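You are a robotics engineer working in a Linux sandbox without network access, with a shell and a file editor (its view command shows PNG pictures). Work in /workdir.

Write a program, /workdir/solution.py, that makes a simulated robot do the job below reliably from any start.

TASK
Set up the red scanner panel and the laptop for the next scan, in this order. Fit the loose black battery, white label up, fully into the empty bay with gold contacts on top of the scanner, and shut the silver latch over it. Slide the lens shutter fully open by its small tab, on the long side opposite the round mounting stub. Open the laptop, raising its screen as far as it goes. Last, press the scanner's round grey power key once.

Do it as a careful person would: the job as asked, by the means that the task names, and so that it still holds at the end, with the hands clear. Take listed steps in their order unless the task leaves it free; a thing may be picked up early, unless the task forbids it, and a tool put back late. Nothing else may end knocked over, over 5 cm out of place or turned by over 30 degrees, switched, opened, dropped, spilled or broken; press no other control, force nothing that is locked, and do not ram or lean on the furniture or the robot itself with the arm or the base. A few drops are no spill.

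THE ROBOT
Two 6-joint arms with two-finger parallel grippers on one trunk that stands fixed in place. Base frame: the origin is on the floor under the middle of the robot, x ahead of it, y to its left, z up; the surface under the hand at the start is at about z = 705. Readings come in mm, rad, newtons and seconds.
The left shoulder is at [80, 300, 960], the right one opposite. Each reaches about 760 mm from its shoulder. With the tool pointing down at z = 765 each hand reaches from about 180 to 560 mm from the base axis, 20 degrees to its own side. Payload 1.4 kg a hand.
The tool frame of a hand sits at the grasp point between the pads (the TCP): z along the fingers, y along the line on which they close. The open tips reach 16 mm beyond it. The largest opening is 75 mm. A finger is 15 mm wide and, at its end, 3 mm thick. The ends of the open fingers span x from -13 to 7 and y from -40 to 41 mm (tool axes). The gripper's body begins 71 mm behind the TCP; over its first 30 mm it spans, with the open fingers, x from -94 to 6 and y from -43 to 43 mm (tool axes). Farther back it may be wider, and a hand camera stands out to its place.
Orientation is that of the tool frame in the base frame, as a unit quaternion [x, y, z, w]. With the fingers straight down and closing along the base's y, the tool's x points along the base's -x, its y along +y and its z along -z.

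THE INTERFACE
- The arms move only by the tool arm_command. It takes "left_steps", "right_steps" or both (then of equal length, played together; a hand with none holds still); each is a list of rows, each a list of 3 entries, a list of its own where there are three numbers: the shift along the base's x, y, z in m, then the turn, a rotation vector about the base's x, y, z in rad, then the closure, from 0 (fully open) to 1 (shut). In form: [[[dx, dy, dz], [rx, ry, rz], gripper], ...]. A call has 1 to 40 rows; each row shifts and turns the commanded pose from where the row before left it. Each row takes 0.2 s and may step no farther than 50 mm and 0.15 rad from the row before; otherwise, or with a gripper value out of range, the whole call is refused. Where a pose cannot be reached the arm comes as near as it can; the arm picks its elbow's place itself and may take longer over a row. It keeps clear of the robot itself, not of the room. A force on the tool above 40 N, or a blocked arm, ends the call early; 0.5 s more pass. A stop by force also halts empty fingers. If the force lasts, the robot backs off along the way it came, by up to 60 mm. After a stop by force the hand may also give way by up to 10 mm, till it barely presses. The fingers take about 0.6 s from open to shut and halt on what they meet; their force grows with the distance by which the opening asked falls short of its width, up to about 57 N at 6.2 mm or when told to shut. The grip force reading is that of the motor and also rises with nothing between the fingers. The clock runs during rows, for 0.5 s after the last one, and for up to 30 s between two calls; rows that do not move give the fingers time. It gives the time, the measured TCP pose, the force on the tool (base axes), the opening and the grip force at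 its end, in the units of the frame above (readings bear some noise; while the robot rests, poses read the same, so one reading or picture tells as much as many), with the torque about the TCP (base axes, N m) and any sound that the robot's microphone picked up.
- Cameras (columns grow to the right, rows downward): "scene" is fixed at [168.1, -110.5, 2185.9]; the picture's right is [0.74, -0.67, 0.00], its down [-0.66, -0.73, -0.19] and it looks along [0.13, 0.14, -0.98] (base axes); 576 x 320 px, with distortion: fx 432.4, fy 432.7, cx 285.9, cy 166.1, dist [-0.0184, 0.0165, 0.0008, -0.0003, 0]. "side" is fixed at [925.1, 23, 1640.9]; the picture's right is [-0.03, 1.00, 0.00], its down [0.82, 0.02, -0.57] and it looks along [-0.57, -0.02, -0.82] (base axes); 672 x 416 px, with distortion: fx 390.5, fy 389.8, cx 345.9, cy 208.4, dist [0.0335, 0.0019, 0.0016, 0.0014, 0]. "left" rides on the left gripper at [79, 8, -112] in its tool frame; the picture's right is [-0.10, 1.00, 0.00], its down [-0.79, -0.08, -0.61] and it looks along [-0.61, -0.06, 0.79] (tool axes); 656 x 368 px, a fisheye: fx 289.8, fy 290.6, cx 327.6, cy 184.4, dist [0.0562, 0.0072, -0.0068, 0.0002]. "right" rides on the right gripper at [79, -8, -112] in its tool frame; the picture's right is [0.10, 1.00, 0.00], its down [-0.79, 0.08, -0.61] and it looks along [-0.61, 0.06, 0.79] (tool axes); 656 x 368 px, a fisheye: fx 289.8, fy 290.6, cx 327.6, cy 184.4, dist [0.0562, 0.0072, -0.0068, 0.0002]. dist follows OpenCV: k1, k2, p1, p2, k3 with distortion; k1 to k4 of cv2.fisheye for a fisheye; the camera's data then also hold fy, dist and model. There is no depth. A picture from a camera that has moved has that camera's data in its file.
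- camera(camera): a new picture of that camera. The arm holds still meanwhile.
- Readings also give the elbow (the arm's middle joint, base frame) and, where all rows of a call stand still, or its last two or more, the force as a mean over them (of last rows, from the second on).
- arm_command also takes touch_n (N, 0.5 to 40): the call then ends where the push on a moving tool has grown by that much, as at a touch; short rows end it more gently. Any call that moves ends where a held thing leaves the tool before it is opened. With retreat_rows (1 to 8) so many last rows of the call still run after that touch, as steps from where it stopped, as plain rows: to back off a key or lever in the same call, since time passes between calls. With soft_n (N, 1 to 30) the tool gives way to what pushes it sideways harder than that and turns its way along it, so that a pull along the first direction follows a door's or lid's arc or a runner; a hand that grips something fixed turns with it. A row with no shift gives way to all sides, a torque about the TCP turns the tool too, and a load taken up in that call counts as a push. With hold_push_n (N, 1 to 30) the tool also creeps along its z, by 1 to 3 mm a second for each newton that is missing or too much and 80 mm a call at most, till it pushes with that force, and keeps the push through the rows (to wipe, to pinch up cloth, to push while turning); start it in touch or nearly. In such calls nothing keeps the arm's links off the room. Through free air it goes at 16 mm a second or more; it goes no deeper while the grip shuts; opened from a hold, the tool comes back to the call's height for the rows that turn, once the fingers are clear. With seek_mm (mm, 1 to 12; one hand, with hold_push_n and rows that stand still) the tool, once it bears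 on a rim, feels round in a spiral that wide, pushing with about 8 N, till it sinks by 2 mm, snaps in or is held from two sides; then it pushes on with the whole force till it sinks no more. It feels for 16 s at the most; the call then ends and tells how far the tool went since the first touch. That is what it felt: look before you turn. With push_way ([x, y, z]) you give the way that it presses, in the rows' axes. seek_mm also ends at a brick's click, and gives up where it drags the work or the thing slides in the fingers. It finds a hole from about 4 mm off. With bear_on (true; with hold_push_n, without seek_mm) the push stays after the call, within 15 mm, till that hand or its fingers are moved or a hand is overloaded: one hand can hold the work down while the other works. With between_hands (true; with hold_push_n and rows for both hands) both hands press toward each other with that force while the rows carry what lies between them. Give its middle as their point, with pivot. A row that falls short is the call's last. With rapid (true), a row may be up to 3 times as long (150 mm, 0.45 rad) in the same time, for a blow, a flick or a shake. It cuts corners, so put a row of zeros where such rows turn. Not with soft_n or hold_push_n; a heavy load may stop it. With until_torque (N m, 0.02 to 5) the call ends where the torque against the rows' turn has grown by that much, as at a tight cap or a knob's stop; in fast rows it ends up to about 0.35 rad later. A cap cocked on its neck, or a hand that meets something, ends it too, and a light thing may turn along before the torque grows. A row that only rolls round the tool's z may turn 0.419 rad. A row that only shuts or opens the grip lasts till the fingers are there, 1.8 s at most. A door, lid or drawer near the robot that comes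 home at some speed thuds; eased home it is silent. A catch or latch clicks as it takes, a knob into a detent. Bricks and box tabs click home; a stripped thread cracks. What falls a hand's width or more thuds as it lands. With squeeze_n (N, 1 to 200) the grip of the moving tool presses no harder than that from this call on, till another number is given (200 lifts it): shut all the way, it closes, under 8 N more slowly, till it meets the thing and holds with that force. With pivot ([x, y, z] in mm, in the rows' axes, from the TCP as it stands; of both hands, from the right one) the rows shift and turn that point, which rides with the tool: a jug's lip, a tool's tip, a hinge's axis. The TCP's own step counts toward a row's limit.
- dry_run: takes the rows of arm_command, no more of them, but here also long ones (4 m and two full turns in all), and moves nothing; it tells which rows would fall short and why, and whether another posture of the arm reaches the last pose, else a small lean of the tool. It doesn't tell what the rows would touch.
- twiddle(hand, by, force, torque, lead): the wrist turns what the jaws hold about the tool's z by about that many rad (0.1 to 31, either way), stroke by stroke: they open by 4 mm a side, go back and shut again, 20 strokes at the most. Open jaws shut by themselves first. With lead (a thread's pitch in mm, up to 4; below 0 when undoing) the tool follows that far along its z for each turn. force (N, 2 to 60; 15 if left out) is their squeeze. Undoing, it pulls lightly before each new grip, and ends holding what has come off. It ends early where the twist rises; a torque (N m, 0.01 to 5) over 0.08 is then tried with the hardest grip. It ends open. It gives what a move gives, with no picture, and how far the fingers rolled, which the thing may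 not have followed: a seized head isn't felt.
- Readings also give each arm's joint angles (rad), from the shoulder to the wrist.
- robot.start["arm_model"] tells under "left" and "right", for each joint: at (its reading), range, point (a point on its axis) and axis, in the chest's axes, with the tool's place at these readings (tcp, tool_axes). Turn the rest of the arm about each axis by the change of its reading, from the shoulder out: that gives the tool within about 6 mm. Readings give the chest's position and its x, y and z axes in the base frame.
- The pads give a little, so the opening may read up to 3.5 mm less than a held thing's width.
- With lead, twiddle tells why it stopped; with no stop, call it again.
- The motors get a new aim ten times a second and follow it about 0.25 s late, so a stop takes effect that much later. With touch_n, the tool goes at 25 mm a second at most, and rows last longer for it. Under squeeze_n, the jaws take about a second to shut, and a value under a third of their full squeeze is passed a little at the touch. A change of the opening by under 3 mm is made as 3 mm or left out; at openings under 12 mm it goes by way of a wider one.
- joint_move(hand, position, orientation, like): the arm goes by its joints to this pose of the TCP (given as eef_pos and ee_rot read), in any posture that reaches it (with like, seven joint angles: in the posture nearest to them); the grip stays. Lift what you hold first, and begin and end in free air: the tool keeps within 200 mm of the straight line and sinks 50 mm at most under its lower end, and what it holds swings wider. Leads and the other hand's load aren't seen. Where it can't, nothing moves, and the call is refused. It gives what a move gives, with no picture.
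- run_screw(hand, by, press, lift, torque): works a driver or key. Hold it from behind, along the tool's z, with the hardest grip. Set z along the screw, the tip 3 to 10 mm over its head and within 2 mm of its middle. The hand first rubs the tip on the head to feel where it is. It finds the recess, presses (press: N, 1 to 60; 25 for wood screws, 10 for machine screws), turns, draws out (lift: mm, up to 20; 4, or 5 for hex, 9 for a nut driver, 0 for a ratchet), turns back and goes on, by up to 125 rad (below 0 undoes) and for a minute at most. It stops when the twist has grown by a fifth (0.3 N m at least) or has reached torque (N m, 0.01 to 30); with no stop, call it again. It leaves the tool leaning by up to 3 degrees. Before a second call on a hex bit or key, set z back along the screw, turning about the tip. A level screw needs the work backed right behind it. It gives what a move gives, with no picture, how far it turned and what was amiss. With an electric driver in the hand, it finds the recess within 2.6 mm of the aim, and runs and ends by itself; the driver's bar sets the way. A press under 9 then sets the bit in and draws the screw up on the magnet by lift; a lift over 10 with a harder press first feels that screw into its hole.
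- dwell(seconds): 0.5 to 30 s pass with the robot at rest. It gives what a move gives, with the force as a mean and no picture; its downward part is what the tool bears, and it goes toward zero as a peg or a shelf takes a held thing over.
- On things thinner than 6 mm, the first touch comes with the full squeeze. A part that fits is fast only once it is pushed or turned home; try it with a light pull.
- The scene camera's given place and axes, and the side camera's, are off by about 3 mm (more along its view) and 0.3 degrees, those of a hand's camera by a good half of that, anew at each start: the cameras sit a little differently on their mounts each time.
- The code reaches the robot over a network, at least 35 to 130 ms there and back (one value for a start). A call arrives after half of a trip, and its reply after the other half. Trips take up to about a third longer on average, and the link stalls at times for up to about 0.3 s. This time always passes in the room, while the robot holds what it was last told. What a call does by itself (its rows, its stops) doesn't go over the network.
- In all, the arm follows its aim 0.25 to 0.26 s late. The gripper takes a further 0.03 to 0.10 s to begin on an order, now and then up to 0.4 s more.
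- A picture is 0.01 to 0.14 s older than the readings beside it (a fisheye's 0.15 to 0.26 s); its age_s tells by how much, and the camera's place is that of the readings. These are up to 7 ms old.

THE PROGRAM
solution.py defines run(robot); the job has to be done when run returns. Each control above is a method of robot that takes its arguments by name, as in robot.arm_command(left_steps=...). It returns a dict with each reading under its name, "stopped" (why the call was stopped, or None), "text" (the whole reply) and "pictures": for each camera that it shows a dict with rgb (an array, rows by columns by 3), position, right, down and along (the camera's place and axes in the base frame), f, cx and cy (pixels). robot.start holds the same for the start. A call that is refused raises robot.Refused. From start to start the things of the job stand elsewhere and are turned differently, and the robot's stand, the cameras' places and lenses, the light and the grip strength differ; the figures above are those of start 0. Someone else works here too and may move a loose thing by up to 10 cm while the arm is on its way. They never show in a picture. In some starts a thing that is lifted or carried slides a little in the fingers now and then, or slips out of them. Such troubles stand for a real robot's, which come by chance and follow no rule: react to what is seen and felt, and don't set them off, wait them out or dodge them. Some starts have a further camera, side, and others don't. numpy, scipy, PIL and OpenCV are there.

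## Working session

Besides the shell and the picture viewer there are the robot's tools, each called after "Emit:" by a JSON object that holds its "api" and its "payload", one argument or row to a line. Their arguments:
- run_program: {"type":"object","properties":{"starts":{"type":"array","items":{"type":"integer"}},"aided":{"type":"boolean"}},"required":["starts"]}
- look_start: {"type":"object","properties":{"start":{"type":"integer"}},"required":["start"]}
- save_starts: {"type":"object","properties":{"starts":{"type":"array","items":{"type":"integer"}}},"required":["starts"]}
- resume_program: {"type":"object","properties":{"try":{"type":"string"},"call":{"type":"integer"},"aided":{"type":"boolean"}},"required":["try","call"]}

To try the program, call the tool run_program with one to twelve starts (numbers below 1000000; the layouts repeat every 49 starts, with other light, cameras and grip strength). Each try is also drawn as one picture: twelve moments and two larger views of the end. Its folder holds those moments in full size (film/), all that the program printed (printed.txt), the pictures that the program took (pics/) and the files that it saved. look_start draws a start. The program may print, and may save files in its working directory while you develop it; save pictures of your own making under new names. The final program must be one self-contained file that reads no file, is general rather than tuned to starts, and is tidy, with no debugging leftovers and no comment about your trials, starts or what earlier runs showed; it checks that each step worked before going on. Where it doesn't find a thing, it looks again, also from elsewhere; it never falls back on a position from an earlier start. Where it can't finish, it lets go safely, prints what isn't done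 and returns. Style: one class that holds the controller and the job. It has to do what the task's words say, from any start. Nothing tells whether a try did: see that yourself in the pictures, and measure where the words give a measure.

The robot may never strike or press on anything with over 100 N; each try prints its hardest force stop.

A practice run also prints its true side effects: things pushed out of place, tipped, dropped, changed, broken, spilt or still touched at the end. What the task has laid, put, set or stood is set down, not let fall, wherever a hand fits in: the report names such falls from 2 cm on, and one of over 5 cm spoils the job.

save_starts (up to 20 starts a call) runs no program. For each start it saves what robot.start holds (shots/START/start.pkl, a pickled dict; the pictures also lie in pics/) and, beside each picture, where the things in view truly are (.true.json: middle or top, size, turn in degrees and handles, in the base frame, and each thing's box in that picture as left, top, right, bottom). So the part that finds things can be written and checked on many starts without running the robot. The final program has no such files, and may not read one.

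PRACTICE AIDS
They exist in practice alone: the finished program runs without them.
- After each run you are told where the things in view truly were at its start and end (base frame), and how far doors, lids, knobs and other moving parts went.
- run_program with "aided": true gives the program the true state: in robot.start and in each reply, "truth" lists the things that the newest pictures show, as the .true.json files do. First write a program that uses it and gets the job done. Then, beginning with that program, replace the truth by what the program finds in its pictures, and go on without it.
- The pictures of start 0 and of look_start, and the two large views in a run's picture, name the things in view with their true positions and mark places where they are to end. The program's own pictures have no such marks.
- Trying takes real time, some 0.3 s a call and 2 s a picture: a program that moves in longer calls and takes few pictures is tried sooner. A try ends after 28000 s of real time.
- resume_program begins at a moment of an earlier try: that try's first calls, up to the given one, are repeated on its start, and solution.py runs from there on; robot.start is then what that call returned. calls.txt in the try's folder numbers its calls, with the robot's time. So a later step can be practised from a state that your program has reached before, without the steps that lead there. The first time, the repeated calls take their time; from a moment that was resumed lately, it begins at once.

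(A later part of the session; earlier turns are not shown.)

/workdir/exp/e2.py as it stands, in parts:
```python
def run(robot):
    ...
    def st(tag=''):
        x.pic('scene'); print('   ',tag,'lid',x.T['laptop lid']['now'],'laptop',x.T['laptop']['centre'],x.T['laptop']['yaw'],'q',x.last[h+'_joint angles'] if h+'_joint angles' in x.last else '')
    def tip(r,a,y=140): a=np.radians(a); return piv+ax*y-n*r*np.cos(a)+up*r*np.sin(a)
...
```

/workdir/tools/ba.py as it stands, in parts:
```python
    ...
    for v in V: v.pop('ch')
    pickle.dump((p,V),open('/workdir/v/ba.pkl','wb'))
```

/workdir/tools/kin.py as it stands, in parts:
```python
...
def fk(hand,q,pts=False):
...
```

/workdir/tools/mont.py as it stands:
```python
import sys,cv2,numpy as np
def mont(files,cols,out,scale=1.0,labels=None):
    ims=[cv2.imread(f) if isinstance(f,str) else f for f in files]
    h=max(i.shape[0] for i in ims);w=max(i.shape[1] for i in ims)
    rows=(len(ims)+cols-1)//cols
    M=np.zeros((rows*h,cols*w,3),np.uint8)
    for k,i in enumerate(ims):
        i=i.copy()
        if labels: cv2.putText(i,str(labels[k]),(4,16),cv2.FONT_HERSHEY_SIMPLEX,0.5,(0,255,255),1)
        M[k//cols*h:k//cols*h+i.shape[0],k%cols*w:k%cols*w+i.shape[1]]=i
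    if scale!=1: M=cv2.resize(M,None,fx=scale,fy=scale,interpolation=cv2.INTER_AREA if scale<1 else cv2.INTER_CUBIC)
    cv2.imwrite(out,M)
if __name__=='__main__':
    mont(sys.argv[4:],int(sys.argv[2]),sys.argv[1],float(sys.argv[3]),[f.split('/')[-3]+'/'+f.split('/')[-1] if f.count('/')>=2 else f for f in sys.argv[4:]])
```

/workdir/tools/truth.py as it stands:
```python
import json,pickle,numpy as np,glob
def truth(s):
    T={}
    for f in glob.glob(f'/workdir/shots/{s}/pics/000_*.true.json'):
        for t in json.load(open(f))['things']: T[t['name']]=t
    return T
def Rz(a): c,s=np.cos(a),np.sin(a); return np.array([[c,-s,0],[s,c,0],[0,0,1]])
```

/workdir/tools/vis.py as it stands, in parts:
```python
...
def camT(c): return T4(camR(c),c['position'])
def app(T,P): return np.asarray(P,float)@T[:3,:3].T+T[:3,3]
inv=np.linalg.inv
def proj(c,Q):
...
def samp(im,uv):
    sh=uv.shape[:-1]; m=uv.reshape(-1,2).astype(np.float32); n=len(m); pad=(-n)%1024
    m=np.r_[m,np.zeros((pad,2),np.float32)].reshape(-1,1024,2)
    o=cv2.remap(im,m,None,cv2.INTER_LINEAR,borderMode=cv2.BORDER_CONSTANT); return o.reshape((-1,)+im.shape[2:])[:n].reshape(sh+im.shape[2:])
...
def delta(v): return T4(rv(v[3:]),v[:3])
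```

```bash
cd /workdir; cat > /tmp/a.py <<'E'
import sys; sys.path.insert(0,'/workdir/tools')
from vis import *
from mont import mont
p,V=pickle.load(open('v/ba.pkl','rb'))
print({k:round(float(x),1) for k,x in p.items()})
for i,v in enumerate(V):
    D=inv(v['Tp'])@v['T']
    Tt=v['T']@inv(v['E']); Tq=v['Tp']@inv(v['E']); S=v['S']
    dp=S[:3,:3]@(Tt[:3,3]-Tq[:3,3]); dr=S[:3,:3]@Rot.from_matrix(Tt[:3,:3]@Tq[:3,:3].T).as_rotvec()
    print(i,v['run'],v['h'][0],np.round(v['T'][:3,3]).astype(int),np.round(v['T'][:3,2],2),'tcp err',np.round(dp,1),np.round(np.degrees(dr),1), 'w',v['rd'][v['h']+'_width'])
E
python3 /tmp/a.py
```

```text
{'x0': -22.1, 'x1': 117.5, 'L': 160.0, 'zt': 71.2, 'z0': 69.8, 'kx': -39.6, 'ky1': -81.9, 'ky2': -122.3, 'kz': 71.0, 'kr': 8.9, 'gx': -45.6, 'gy': 137.5, 'gz': 70.3, 'gp': 5.2, 'gw': 1.4, 'gl': 5.2, 'sx0': -11.4, 'sx1': 108.5, 'sy': 147.7, 'sr': 2.3, 'sz': 71.5, 'xr': -21.8, 'zr': 75.8, 'yr': 60.0, 'cy': -0.0}
0 004_start10 r [ -54 -323  294] [ 0.6   0.09 -0.8 ] tcp err [ 0.8 -2.9  0.9] [1.2 1.  1.8] w 74.9
1 004_start10 l [-73 279 296] [ 0.65 -0.03 -0.76] tcp err [ -6.6 -16.4   5.5] [ 3.3 -3.8 -0.1] w 74.9
2 004_start10 l [-133  197  250] [ 0.66 -0.06 -0.75] tcp err [-1.7 -4.7 -0.2] [ 1.3 -4.6 -0.7] w 74.9
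3 004_start10 l [-95  74 267] [ 0.44  0.52 -0.73] tcp err [-0.4 -3.4 -3.3] [ 1.8 -6.2 -0.2] w 74.9
4 004_start10 l [-133  108  251] [ 0.68 -0.05 -0.73] tcp err [-2.2 -5.3 -1. ] [ 0.6 -5.  -0.5] w 74.9
5 004_start10 l [ -3 174 232] [-0.28 -0.54 -0.79] tcp err [ 2.6 -2.3 16.8] [ 0.2  0.3 -0.7] w 74.9
6 004_start10 l [ 20 161 297] [-0.01 -0.59 -0.81] tcp err [-4.1 -8.4  5.5] [ 1.2 -4.3 -0.8] w 74.9
7 004_start10 l [ 15  70 312] [ 0.   -0.62 -0.79] tcp err [-6.5 -6.8  1.1] [-0.4 -5.1 -0.5] w 74.9
8 004_start10 l [-52  34 303] [ 0.54 -0.37 -0.76] tcp err [-5.6 -7.6  0.7] [ 0.3 -3.7 -1.1] w 74.9
9 004_start10 l [-33  47 297] [ 0.49 -0.44 -0.75] tcp err [-6.6 -8.   1. ] [ 0.4 -4.2 -0.8] w 74.9
10 004_start10 l [-32  49 293] [ 0.48 -0.45 -0.75] tcp err [-7.4 -8.   0.4] [ 0.4 -4.5 -0.8] w 74.9
11 004_start10 r [-100 -174  291] [ 0.58  0.08 -0.81] tcp err [ 0.8 -4.9  2.5] [0.2 1.6 1.7] w 74.9
12 004_start10 r [-113 -139  235] [ 0.59  0.08 -0.8 ] tcp err [ 1.3 -6.2  2.9] [-0.1  1.7  1.7] w 74.9
13 004_start10 r [ -47 -119  291] [ 0.4   0.45 -0.79] tcp err [ 0.9 -4.  -0.2] [-0.4  0.6  1.9] w 74.9
14 004_start10 r [ -49 -319  295] [ 0.59  0.1  -0.81] tcp err [ 1.1 -1.7  0.1] [1.2 1.1 2. ] w 74.9
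15 009_start2 r [-162   65  296] [-0.   -0.65 -0.76] tcp err [-9.1  0.5  7.6] [-0.  -3.   0.8] w 74.9
16 009_start2 r [-156   28  234] [ 0.71  0.42 -0.57] tcp err [ 0.3  4.1 -0.2] [ 2.7 -2.2  1.3] w 74.9
17 009_start2 r [-59  15 268] [ 0.35  0.33 -0.87] tcp err [-3.8  6.5 -2.1] [ 2.2 -1.5  1. ] w 38.2
18 009_start2 r [218  11 298] [-0.65 -0.28 -0.71] tcp err [11.3  0.5  2.9] [2.3 0.8 0.4] w 74.5
19 009_start2 r [-195   64  244] [ 0.83  0.22 -0.51] tcp err [2.  3.2 3. ] [ 1.7 -2.3  2.1] w 37.4
20 009_start2 r [-162   91  282] [ 0.74 -0.08 -0.66] tcp err [-3.1  4.5  1.1] [ 1.9 -2.1  1.5] w 0.0
21 009_start2 r [-158 -106  285] [ 0.75  0.19 -0.63] tcp err [-2.4  3.4  3.5] [ 1.3 -2.3  1.7] w 74.9
22 009_start2 r [ 30 104 285] [ 0.6  -0.46 -0.66] tcp err [-0.2  5.9  2.5] [ 0.7 -0.7  1.8] w 37.8
23 009_start2 r [-196   86  223] [ 0.88  0.04 -0.46] tcp err [1.6 3.9 2.4] [ 1.7 -2.7  2. ] w 0.0
24 009_start2 r [-35 116 317] [-0.37 -0.14 -0.92] tcp err [ 0.2 -8.5  0.4] [ 4.6 -1.9  1.4] w 74.9
25 009_start2 r [-114   72  239] [ 0.43 -0.77 -0.47] tcp err [-10.4   0.5  11.2] [-0.7 -2.6  1. ] w 37.8
26 009_start2 r [ 56 -15 273] [ 0.5   0.22 -0.84] tcp err [ 1.1  7.4 -0.7] [0.5 0.  1.6] w 0.0
27 009_start2 l [172 -15 283] [-0.44  0.36 -0.82] tcp err [  3.1 -10.6   3.6] [-1.4  0.7 -0.7] w 74.9
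28 009_start2 l [150 -32 264] [-0.41  0.34 -0.85] tcp err [ -2.2 -10.6  -1.3] [-0.8 -1.1 -0.2] w 38.2
29 009_start2 l [-55 137 318] [ 0.19 -0.37 -0.91] tcp err [-4.7 -7.6 -2.4] [-0.6 -0.6 -0.3] w 0.0
30 009_start2 l [ 42  82 288] [ 0.28 -0.62 -0.74] tcp err [ -0.5 -15.8   0.8] [ 1.8 -1.  -0.4] w 0.0
31 009_start2 l [386  92 194] [-0.11 -0.64 -0.76] tcp err [  4.1 -20.6   0.9] [ 0.3 -2.9  1.1] w 74.9
32 009_start2 l [287  26 212] [-0.84 -0.15 -0.53] tcp err [  3.4 -11.    6. ] [-0.2 -1.2 -1.1] w 74.9
33 009_start2 l [250 100 231] [-0.35 -0.63 -0.69] tcp err [19.4 30.  61.6] [ 8.9  3.5 -4.1] w 74.9
34 009_start25 r [-237   40  304] [ 0.04 -0.59 -0.81] tcp err [-9.  -4.7 10.4] [-0.   1.8 -2. ] w 75.0
35 009_start25 l [363  42 314] [-0.01 -0.62 -0.79] tcp err [-17.5  -5.9  22.3] [ 0.4 -0.4  6.5] w 75.0
36 009_start25 r [-158    4  242] [ 0.63  0.51 -0.58] tcp err [ 11.  -11.6   6.5] [-2.   2.9 -0.1] w 75.0
37 009_start25 r [-145  -74  222] [ 0.57  0.7  -0.43] tcp err [ 3.5 -4.9 -1.7] [-0.1  2.8 -0.3] w 38.1
38 009_start25 r [ -63 -149  273] [ 0.29  0.39 -0.87] tcp err [ 3.6 -8.8  0.9] [-1.4  1.8 -1.6] w 0.0
39 009_start25 r [170  98 259] [-0.49 -0.61 -0.62] tcp err [ 10.4 -17.9   9.4] [ 1.4  3.8 -2. ] w 75.0
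40 009_start25 r [-26 101 309] [-0.21 -0.29 -0.93] tcp err [  1.1 -11.6  -3.5] [ 1.5  1.7 -1.5] w 38.1
41 009_start25 r [-109   27  272] [ 0.46  0.26 -0.85] tcp err [  2.5 -10.   -0.3] [-1.3  1.3 -1.8] w 0.0
42 009_start25 r [-54 -11 284] [-0.02 -0.58 -0.82] tcp err [-3.  -6.9  2. ] [-0.3  1.4 -1.5] w 74.7
43 009_start25 r [-16  22 282] [ 0.63 -0.27 -0.73] tcp err [  3.6 -15.2   0.7] [-0.3  2.  -1.4] w 37.8
44 009_start25 r [-95 -38 224] [ 0.37  0.79 -0.49] tcp err [ 7.6 -7.6  0.1] [-1.1  2.5 -0.3] w 0.0
45 009_start25 r [-105  -36  292] [ 0.38  0.56 -0.74] tcp err [ 9.1 -9.1  2.1] [-1.6  2.9 -0.8] w 74.7
46 009_start25 r [  -8 -101  272] [-0.42 -0.01 -0.91] tcp err [ -0.9 -14.3  -3.9] [ 5.9  2.6 -1.2] w 37.8
47 009_start25 r [ 26 -28 283] [ 0.52  0.31 -0.8 ] tcp err [ 10.7 -13.3  -4.7] [-2.2  3.6 -0.7] w 0.0
48 009_start25 l [ 130 -106  206] [-0.84  0.27 -0.48] tcp err [-2.5  7.5 -5.6] [0.5 4.8 3. ] w 0.0
49 009_start25 l [158  28 307] [-0.5  -0.11 -0.86] tcp err [ 1.7  3.  -0.8] [1.5 3.2 4.3] w 75.0
50 009_start25 l [ 78  88 298] [-0.66 -0.25 -0.71] tcp err [ 3.   2.8 -1.5] [3.  4.6 4.2] w 0.0
51 009_start25 l [-98  50 219] [ 0.4  -0.78 -0.47] tcp err [-2.7  6.2 -2.7] [-1.4  1.7  3.2] w 75.0
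52 009_start25 l [232  44 274] [-0.69 -0.26 -0.68] tcp err [7.  1.7 3.3] [0.6 5.7 2.5] w 38.1
53 009_start25 l [ 82 -82 270] [-0.73  0.13 -0.67] tcp err [-1.9 12.1 -8.2] [-1.6  4.3  4.1] w 38.1
54 009_start25 l [ 55  95 269] [ 0.48 -0.51 -0.72] tcp err [2.4 2.6 1.1] [0.3 2.4 3.8] w 0.0
55 009_start25 l [292  43 208] [-0.79 -0.22 -0.57] tcp err [-0.5 -2.4  1.4] [0.2 4.3 2.9] w 75.0
56 009_start25 r [-132  -62  248] [ 0.98 -0.14 -0.14] tcp err [ 0.5 -7.9 -3.7] [-0.3  3.3 -0.7] w 75.0
```

```bash
cd /workdir; cat > /tmp/a.py <<'E'
import sys; sys.path.insert(0,'/workdir/tools')
from vis import *
from mont import mont
p,V=pickle.load(open('v/ba.pkl','rb'))
def virt(v,tgt,size,k=520,g=0.45):
    # virtual pinhole view aimed at tgt, 'size' mm wide at the target
    o=v['T'][:3,3]; z=np.array(tgt)-o; d=np.linalg.norm(z); z/=d
    x=np.cross(z,[0,0,1.]); x/=np.linalg.norm(x); y=np.cross(z,x)
    a=(np.arange(k)-k/2)/k*size; A,B=np.meshgrid(a,a); P=np.array(tgt)+A[...,None]*x+B[...,None]*y
    uv=proj(v['c'],app(inv(v['T']),P)).astype(np.float32)
    im=cv2.remap(v['c']['rgb'],uv,None,cv2.INTER_CUBIC)
    return (255*(im[...,::-1]/255.)**g).astype(np.uint8)
ids=[4,5,23,25,51,20]
mont([virt(V[i],[-44,100,80],150) for i in ids],3,'v/a.png',labels=ids)
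E
python3 /tmp/a.py
```

```text
(no output)
```

View /workdir/v/a.png

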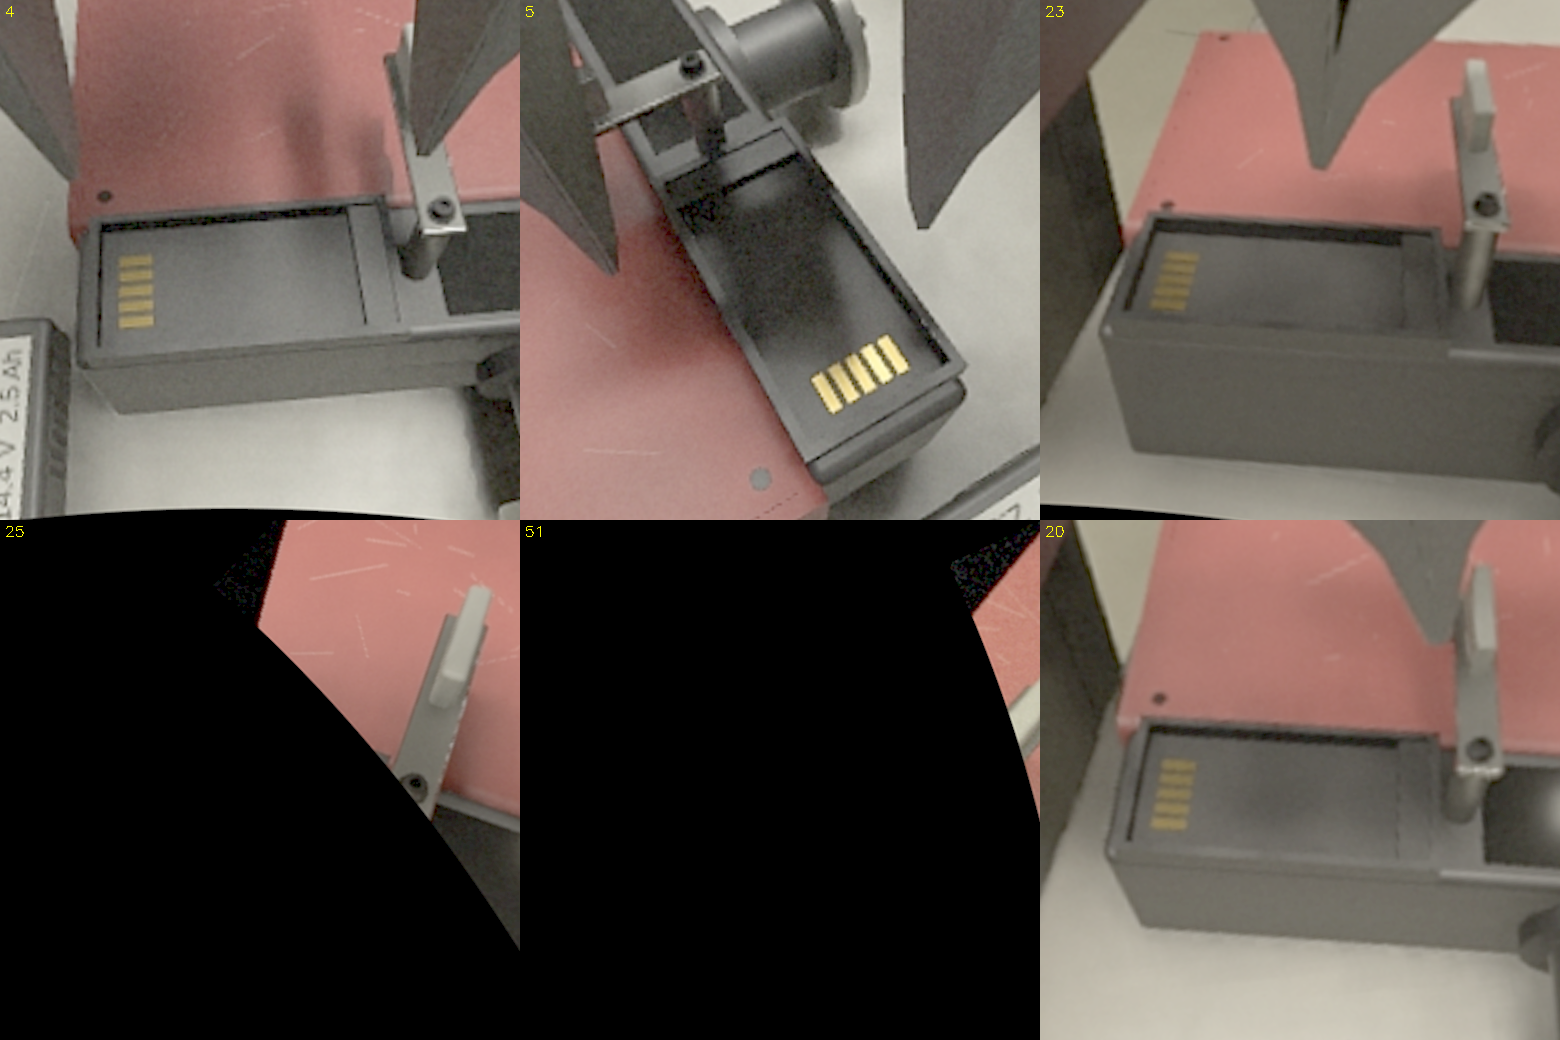

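```bash
cd /workdir; cat >> tools/vis.py <<'E'
def ortho(v,o,ex,ey,ur,vr,k=5,g=0.45,grid=10):
    us=np.arange(ur[0],ur[1],1/k); vs=np.arange(vr[1],vr[0],-1/k); U,W=np.meshgrid(us,vs)
    P=np.array(o,float)+U[...,None]*np.array(ex,float)+W[...,None]*np.array(ey,float)
    im=cv2.remap(v['c']['rgb'],proj(v['c'],app(inv(v['T']),P)).astype(np.float32),None,cv2.INTER_CUBIC)
    im=im[...,::-1].astype(np.float32); im=(255*np.clip(im/max(np.percentile(im,97),1),0,1)**g).astype(np.uint8).copy()
    for u in range(int(np.ceil(ur[0]/grid))*grid,int(ur[1]),grid):
        x=int((u-ur[0])*k); cv2.putText(im,str(u),(x-10,im.shape[0]-4),0,0.35,(255,0,0))
        for w in range(int(np.ceil(vr[0]/grid))*grid,int(vr[1]),grid): cv2.circle(im,(x,int((vr[1]-w)*k)),1,(0,255,0),-1)
    for w in range(int(np.ceil(vr[0]/grid))*grid,int(vr[1]),grid): cv2.putText(im,str(w),(0,int((vr[1]-w)*k)+3),0,0.35,(255,0,0))
    return im
E
cat > /tmp/a.py <<'E'
import sys; sys.path.insert(0,'/workdir/tools')
from vis import *
from mont import mont
p,V=pickle.load(open('v/ba.pkl','rb'))
ids=[4,5,20,3]
mont([ortho(V[i],[0,0,76],[0,1,0],[-1,0,0],(40,170),(10,80),6,0.6) for i in ids],2,'v/a.png',labels=ids)
E
python3 /tmp/a.py
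```

```text
(no output)
```

View /workdir/v/a.png

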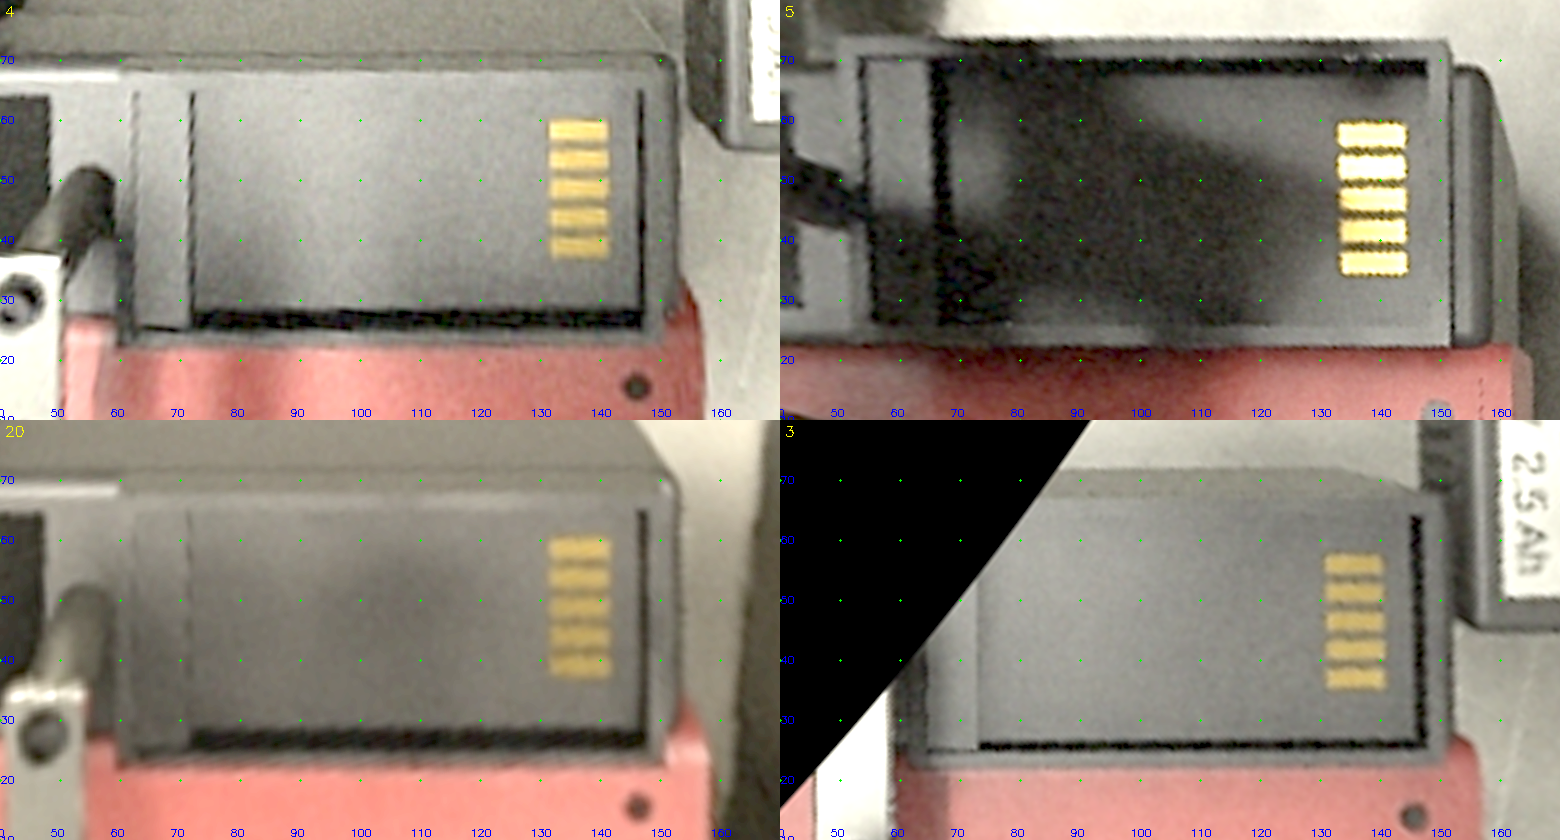

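```bash
cd /workdir; cat > tools/cal.py <<'E'
from vis import *
from scipy.optimize import least_squares
p,V=pickle.load(open('/workdir/v/ba.pkl','rb'))
V=[v for i,v in enumerate(V) if i not in(5,33,31)]
def grav(h,q):
    def U(q):
        p,R,P=fk(h,q,True); return 9.81e-3*(1.2*(P[0][2]+P[1][2])/2+1.2*(P[1][2]+P[2][2])/2+0.4*P[3][2]+0.9*(P[3]+R@[0,0,60])[2])
    return np.array([(U(q+e*1e-4)-U(q))/1e-4 for e in np.eye(6)])
for v in V: v['q']=np.delete(v['rd'][v['h']+'_joint angles'],2); v['g']=grav(v['h'],v['q'])
runs=sorted({v['run'] for v in V})
def res(x,sag):
    o=[]
    for v in V:
        k=runs.index(v['run']); b=x[6+k*27:][:27]; j=v['h']=='left'
        q=v['q']+b[3+12*j:][:6]-sag*x[:6]*v['g']; S=v['S']@delta(np.r_[b[:2],0,0,0,b[2]])
        pp,R=fk(v['h'],q); Tm=S@v['T']@inv(v['E']@delta(b[9+12*j:][:6])); 
        o.append(np.r_[Tm[:3,3]-pp,Rot.from_matrix(Tm[:3,:3]@R.T).as_rotvec()*200])
    return np.array(o)
pri=np.r_[[.02]*6,np.tile(np.r_[.4,.4,.005,np.tile(np.r_[[.04]*6,[1.7]*3,[.003]*3],2)],3)]
for sag in(0,1):
    r=least_squares(lambda x:np.r_[res(x,sag).ravel()/1.5,x/pri],np.zeros(len(pri)),x_scale=pri,loss='soft_l1'); o=res(r.x,sag)
    print('sag',np.round(r.x[:6],4),'rms mm',np.round(o[:,:3].std(0),1),'deg',np.round(np.degrees(o[:,3:].std(0)/200),2))
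    for k in range(3): b=r.x[6+k*27:][:27]; print(runs[k],np.round(np.degrees(b[3:9]),1),np.round(b[9:12],1),np.round(np.degrees(b[15:21]),1),np.round(b[21:24],1))
for v,e in list(zip(V,o))[13:40]: print(v['run'][-7:],v['h'][0],np.round(e[:3],1),np.round(np.degrees(e[3:]/200),1),np.round(v['q'],1))
E
cd tools; time python3 cal.py
```

```text
sag [0. 0. 0. 0. 0. 0.] rms mm [4.2 3.  4.1] deg [1.31 0.9  0.59]
004_start10 [-0.7  0.5 -0.7  1.4 -0.8 -2.2] [-0.5  1.7  0.5] [ 2.3 -2.2  2.2 -2.9  3.3  1.2] [-1.8 -5.1  0.3]
009_start2 [-0.5 -0.8  2.5 -3.5 -1.  -2.3] [ 1.8  9.  -2.7] [ 1.   1.2 -2.1 -0.1  0.4  0.9] [-0.8  0.1 -1.1]
009_start25 [-1.8  0.9 -1.   2.3 -0.6 -0.3] [-1.9 -0.4 -1.8] [-1.   2.4 -3.3  3.8 -1.5  2.9] [ 0.9  1.  -1.4]
sag [ 0.      0.001   0.0001  0.0195 -0.0056  0.    ] rms mm [4.1 3.  4. ] deg [1.32 0.88 0.59]
004_start10 [-0.7  0.  -0.6  1.4 -0.8 -2.2] [-0.5  1.8  0.6] [ 2.3 -2.9  2.5 -3.1  3.3  1.3] [-1.8 -5.2  0.6]
009_start2 [-0.5 -1.4  2.3 -3.2 -0.8 -2.1] [ 2.1  8.  -1.4] [ 1.   0.8 -2.5  0.2  0.3  0.8] [-0.8 -0.4 -0.7]
009_start25 [-1.8  0.2 -1.   2.5 -0.6 -0.3] [-2.  -0.6 -0.6] [-1.   1.7 -3.2  3.6 -1.5  2.9] [ 1.2  0.4 -0.6]
start10 r [ 0.3  1.7 -1.5] [ 0.4 -0.1  0.2] [0.  0.5 1.6 1.1 1.6 0. ]
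_start2 r [-15.5   0.4   6.3] [-0.7 -1.1 -0.7] [ 0.   0.5  1.6  1.   1.6 -0. ]
_start2 r [ 0.6 -0.6 -1.9] [0.5 0.1 0.2] [ 0.4  0.1  2.2  1.   1.3 -1.7]
_start2 r [-1.4  0.4 -0.8] [-0.  -0.7 -0.3] [ 0.8  0.4  2.   1.   1.7 -1.3]
_start2 r [2.3 0.3 1.2] [ 0.4  1.2 -0.9] [0.7 0.7 1.1 1.4 1.7 1.8]
_start2 r [ 1.4 -0.6  0.6] [-0.   0.6  0.9] [ 0.2 -0.   2.3  1.   1.2 -1.5]
_start2 r [ 0.3 -0.1 -0.8] [ 0.7 -0.3 -0. ] [ 0.5 -0.2  2.4  0.8  1.5 -1.2]
_start2 r [-1.3  0.5 -0.4] [-0.1 -0.1  0.3] [ 0.3  0.4  1.6  1.   1.3 -1.6]
_start2 r [-1.1  1.3 -0.3] [-0.4 -0.   0.2] [ 0.9  0.3  1.8  0.8  1.7 -0.2]
_start2 r [ 0.6  0.  -0.3] [0.  0.2 0.8] [ 0.2  0.   2.3  0.9  1.2 -1.3]
_start2 r [ 0.4 -2.6 -0.4] [ 4.2  0.4 -0.1] [ 0.  -0.4  2.5  0.8  1.4  1.7]
_start2 r [-8.8 -1.5  6.5] [-0.8 -1.2 -0.5] [ 0.3  0.2  2.1  0.4  1.6 -0.3]
_start2 r [ 1.9  1.9 -1.4] [-1.5  0.5  0.3] [ 0.9  0.6  1.5  1.   1.6 -1. ]
_start2 l [ 2.9  0.9 -0. ] [-0.5  1.4 -0.3] [ 1.1  0.5  1.7  0.8  1.7 -1.3]
_start2 l [-1.3  0.4 -1.6] [-0.  -0.1  0.4] [ 1.   0.9  1.1  1.2  1.6 -1. ]
_start2 l [-0.   1.4 -2. ] [-0.3 -0.   0.2] [1.  1.1 0.6 1.4 1.3 1.7]
_start2 l [-0.7 -4.4  1.9] [ 2.2 -0.1  0.2] [0.8 0.9 0.9 1.4 1.7 1.3]
_start2 l [ 0.2 -0.3  2.8] [ 0.3 -0.8 -0.8] [ 0.8  0.4  2.   0.5  1.4 -0.4]
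start25 r [-4.   5.3  8.5] [-0.9 -0.5 -0.8] [ 0.   0.5  1.6  1.   1.6 -0. ]
start25 l [-15.8  -6.1  19.3] [ 2.3 -2.9  2.3] [ 0.   0.5  1.6  1.   1.6 -0. ]
start25 r [ 7.9 -3.7  4. ] [-1.4  0.8  1.1] [ 0.7  0.2  2.1  0.9  1.3 -1.4]
start25 r [-0.   2.7 -3.1] [0.3 0.7 0.9] [ 0.5  0.4  1.8  1.2  1.2 -1.8]
start25 r [0.3 4.8 2.1] [-0.5 -0.6 -0.2] [ 0.7  0.9  1.   1.4  1.7 -1.4]
start25 r [ 6.4 -4.1 10.3] [ 2.6  2.2 -0.9] [1.  0.6 1.4 1.1 1.9 1.7]
start25 r [-0.8 -3.1 -7.8] [1.4 0.1 0. ] [0.5 0.5 1.7 1.3 1.5 0.9]
start25 r [-1.6 -0.1 -2.7] [ 0.  -0.8 -0.5] [ 0.9  0.3  2.   0.9  1.6 -1.1]
start25 r [-0.9  7.1  1.7] [-0.3 -1.1 -0. ] [0.4 0.8 1.2 1.2 1.5 0.5]
real	0m16.079s
user	0m18.072s
sys	0m0.178s
```

```bash
cd /workdir; ls runs/00[5-8]*/pics/*.png | wc -l; ls runs/005_start0/pics runs/007_start0/pics runs/008_start14/pics | grep png | tr '\n' ' '; cat > /tmp/a.py <<'E'
import sys; sys.path.insert(0,'/workdir/tools')
from vis import *
from mont import mont
out=[];ids=[0,1,2,3,4,8,14,17,19,27,29,32]
for s in ids:
    d=pickle.load(open(f'/workdir/shots/{s}/start.pkl','rb')); c=d['pictures']['scene']
    xs=np.arange(1100,50,-3.); ys=np.arange(900,-500,-3.); Y,X=np.meshgrid(ys,xs)
    im=samp(c['rgb'],proj(c,app(inv(camT(c)),np.stack([X,Y,X*0+750],-1))))
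    out.append((255*(im[...,::-1]/255.)**.6).astype(np.uint8))
mont(out,4,'v/a.png',labels=ids)
E
python3 /tmp/a.py
```

```text
112
000_left.png 000_right.png 000_scene.png 000_side.png 002_left.png 004_left.png 007_left.png 009_left.png 010_right.png 012_left.png 015_left.png 016_scene.png 018_scene.png 020_scene.png 022_scene.png 024_scene.png 026_scene.png 028_scene.png 030_scene.png 031_left.png 033_scene.png 035_scene.png 037_scene.png 038_left.png 040_scene.png 042_scene.png 043_left.png 044_side.png 046_left.png 000_left.png 000_right.png 000_scene.png 000_side.png 004_left.png 006_left.png 008_scene.png 010_scene.png 012_scene.png 014_scene.png 016_scene.png 018_scene.png 020_scene.png 021_left.png 022_side.png 025_scene.png 031_scene.png 033_scene.png 035_scene.png 037_scene.png 039_scene.png 041_scene.png 043_scene.png 045_scene.png 046_left.png 048_left.png 049_scene.png 051_left.png 054_left.png 056_left.png 057_right.png 059_scene.png 061_scene.png 063_scene.png 065_scene.png 067_scene.png 069_scene.png 071_scene.png 075_scene.png 000_left.png 000_right.png 000_scene.png 000_side.png 003_left.png 005_left.png 008_left.png 015_scene.png 017_scene.png 019_scene.png 021_scene.png 023_scene.png 025_scene.png 027_scene.png 029_scene.png 030_left.png 032_left.png 033_scene.png 035_left.png 037_right.png 040_right.png 042_right.png 044_scene.png 046_scene.png 048_scene.png 050_scene.png 052_scene.png 054_scene.png 056_scene.png 
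```

View /workdir/v/a.png

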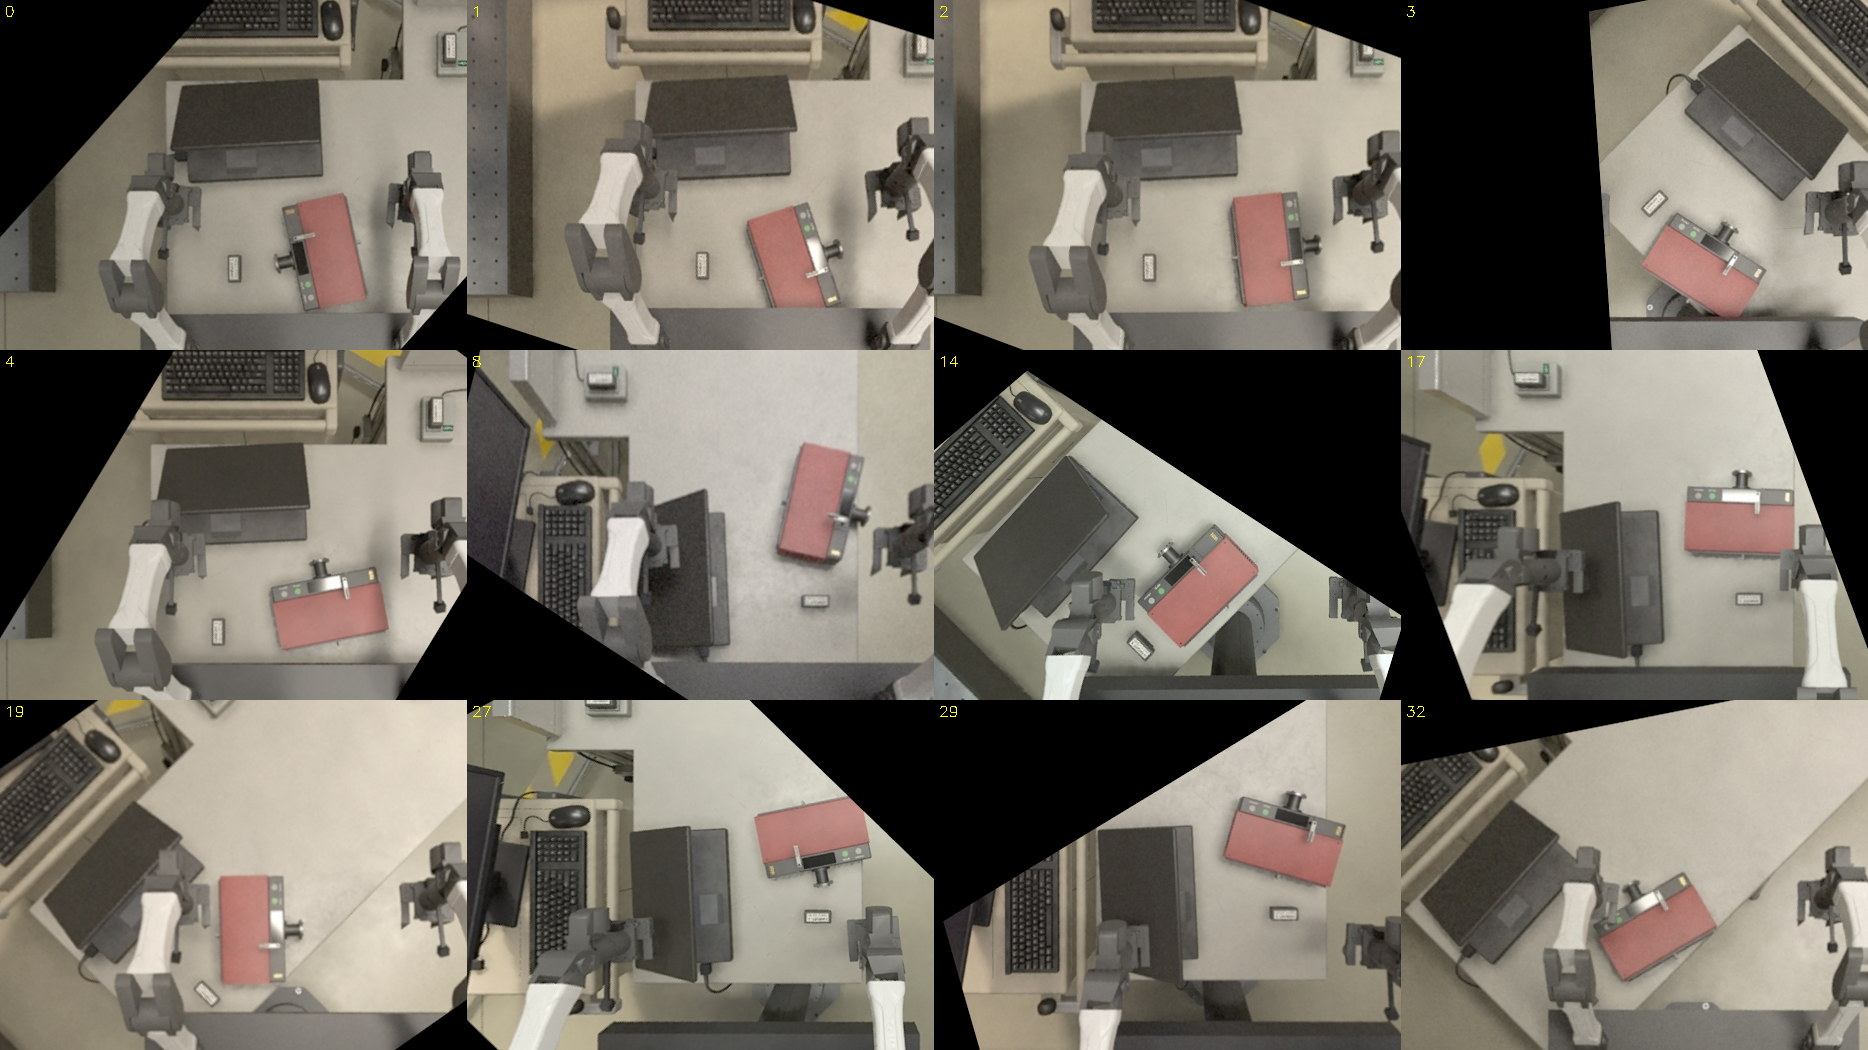

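```bash
cd /workdir; cat > /tmp/a.py <<'E'
import sys; sys.path.insert(0,'/workdir/tools')
from vis import *
from mont import mont
F=['005_start0/pics/000_left','005_start0/pics/002_left','005_start0/pics/004_left','005_start0/pics/007_left','005_start0/pics/009_left','005_start0/pics/010_right','005_start0/pics/046_left','007_start0/pics/048_left','007_start0/pics/056_left','008_start14/pics/003_left','008_start14/pics/032_left','008_start14/pics/037_right']
mont([(255*(cv2.imread('runs/'+f+'.png')/255.)**.6).astype(np.uint8) for f in F],3,'v/a.png',0.9,labels=F)
E
python3 /tmp/a.py
```

```text
(no output)
```

View /workdir/v/a.png

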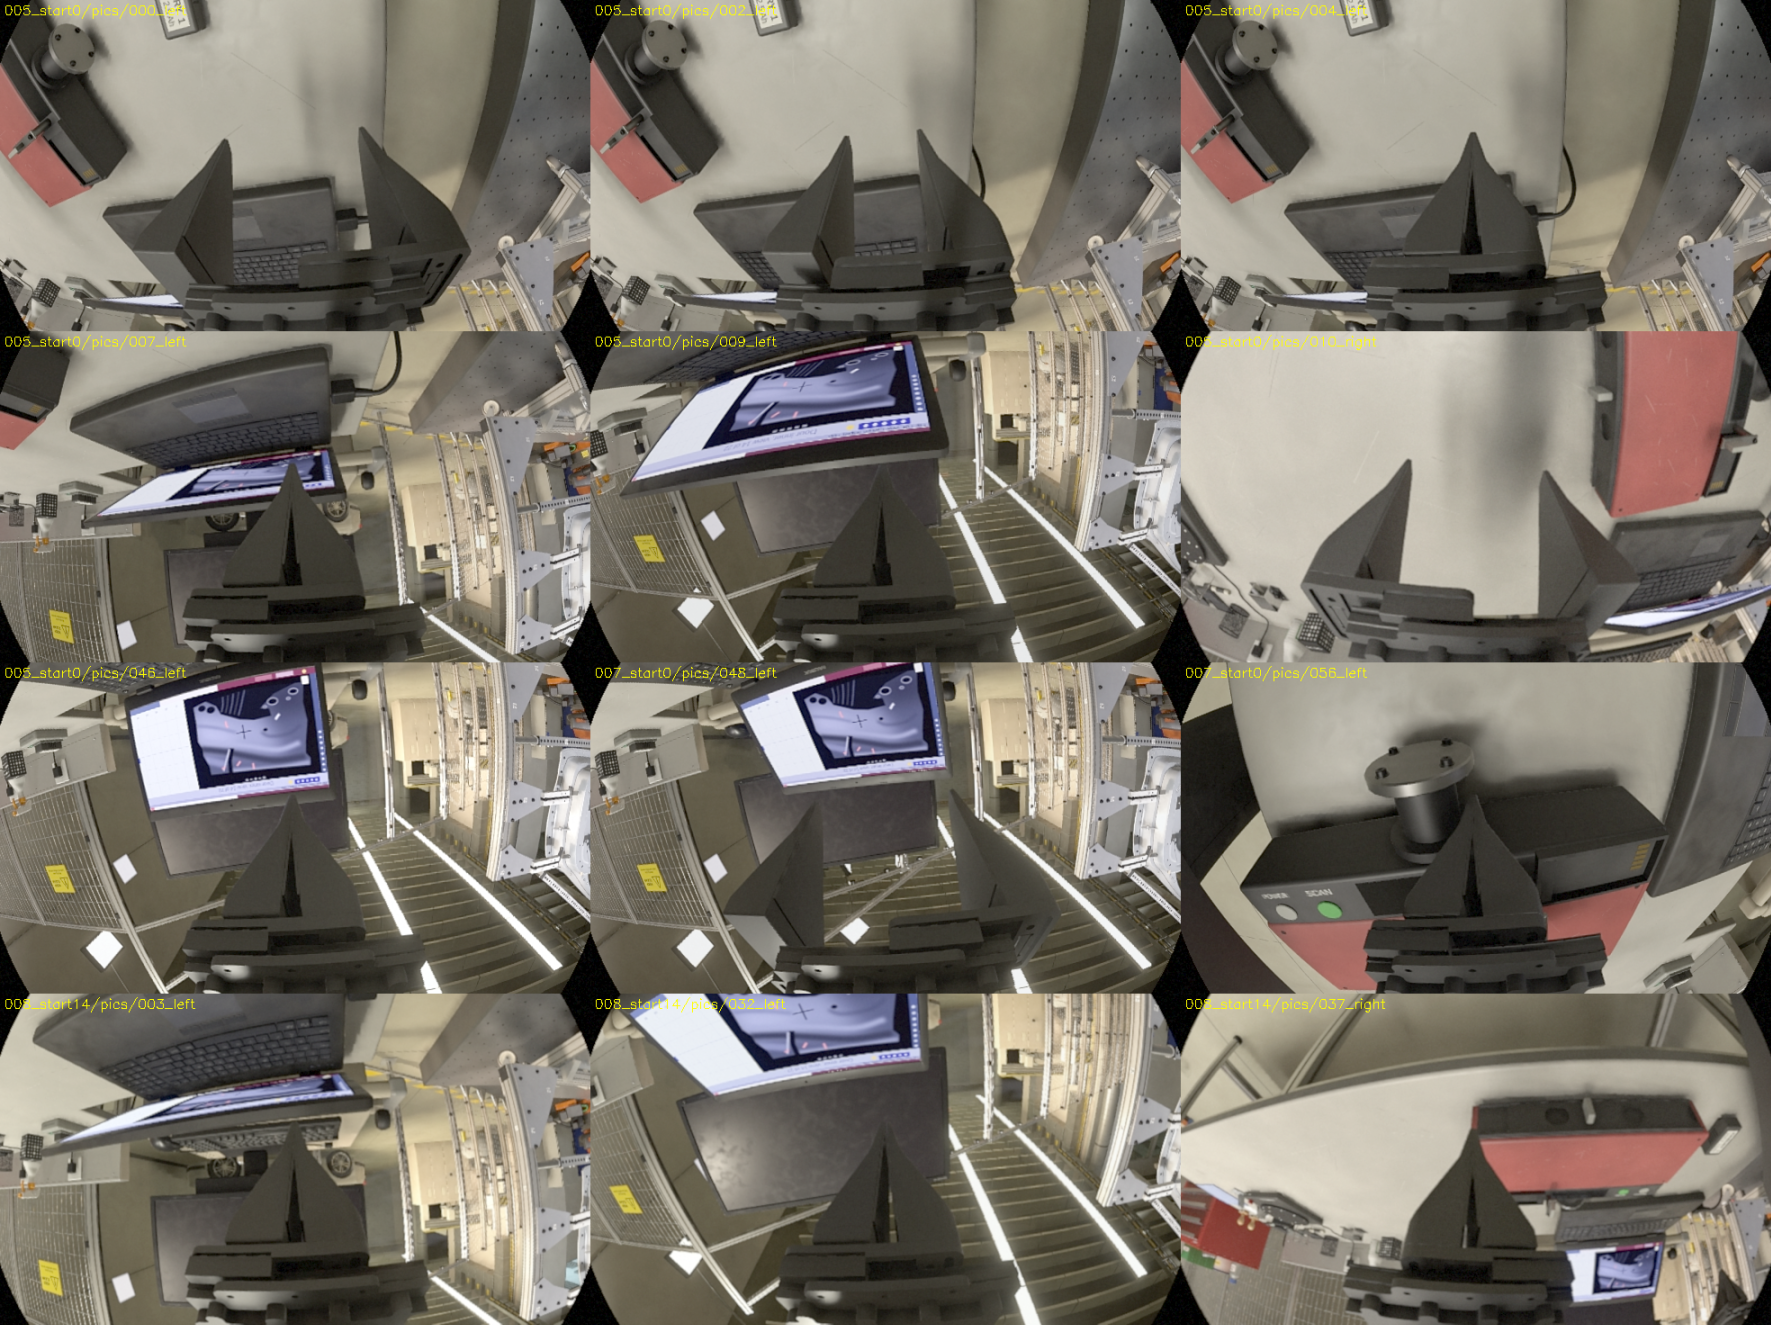

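```bash
cd /workdir; cat > /tmp/a.py <<'E'
import sys; sys.path.insert(0,'/workdir/tools')
from vis import *
from mont import mont
p,V=pickle.load(open('v/ba.pkl','rb'))
A=[ortho(V[i],[120.5,0,0],[0,1,0],[0,0,1],(-170,170),(-15,85),2.5,0.5,20) for i in (32,55,52,18)]
A+=[ortho(V[i],[0,0,49],[0,1,0],[-1,0,0],(-40,60),(-160,-110),5,0.6,10) for i in (32,55,18,49)]
mont(A[:4],2,'v/b.png'); mont(A[4:],4,'v/c.png',0.85)
B=[ortho(V[i],[0,0,104],[1,0,0],[0,1,0],(-60,25),(28,78),5,0.7,10) for i in (17,41,50,54)]
mont(B,4,'v/d.png')
I=[cv2.imread(f'v/{k}.png') for k in 'bcd']; cv2.imwrite('v/a.png',np.vstack([i[:,:1700] for i in I]))
E
python3 /tmp/a.py
```

```text
(no output)
```

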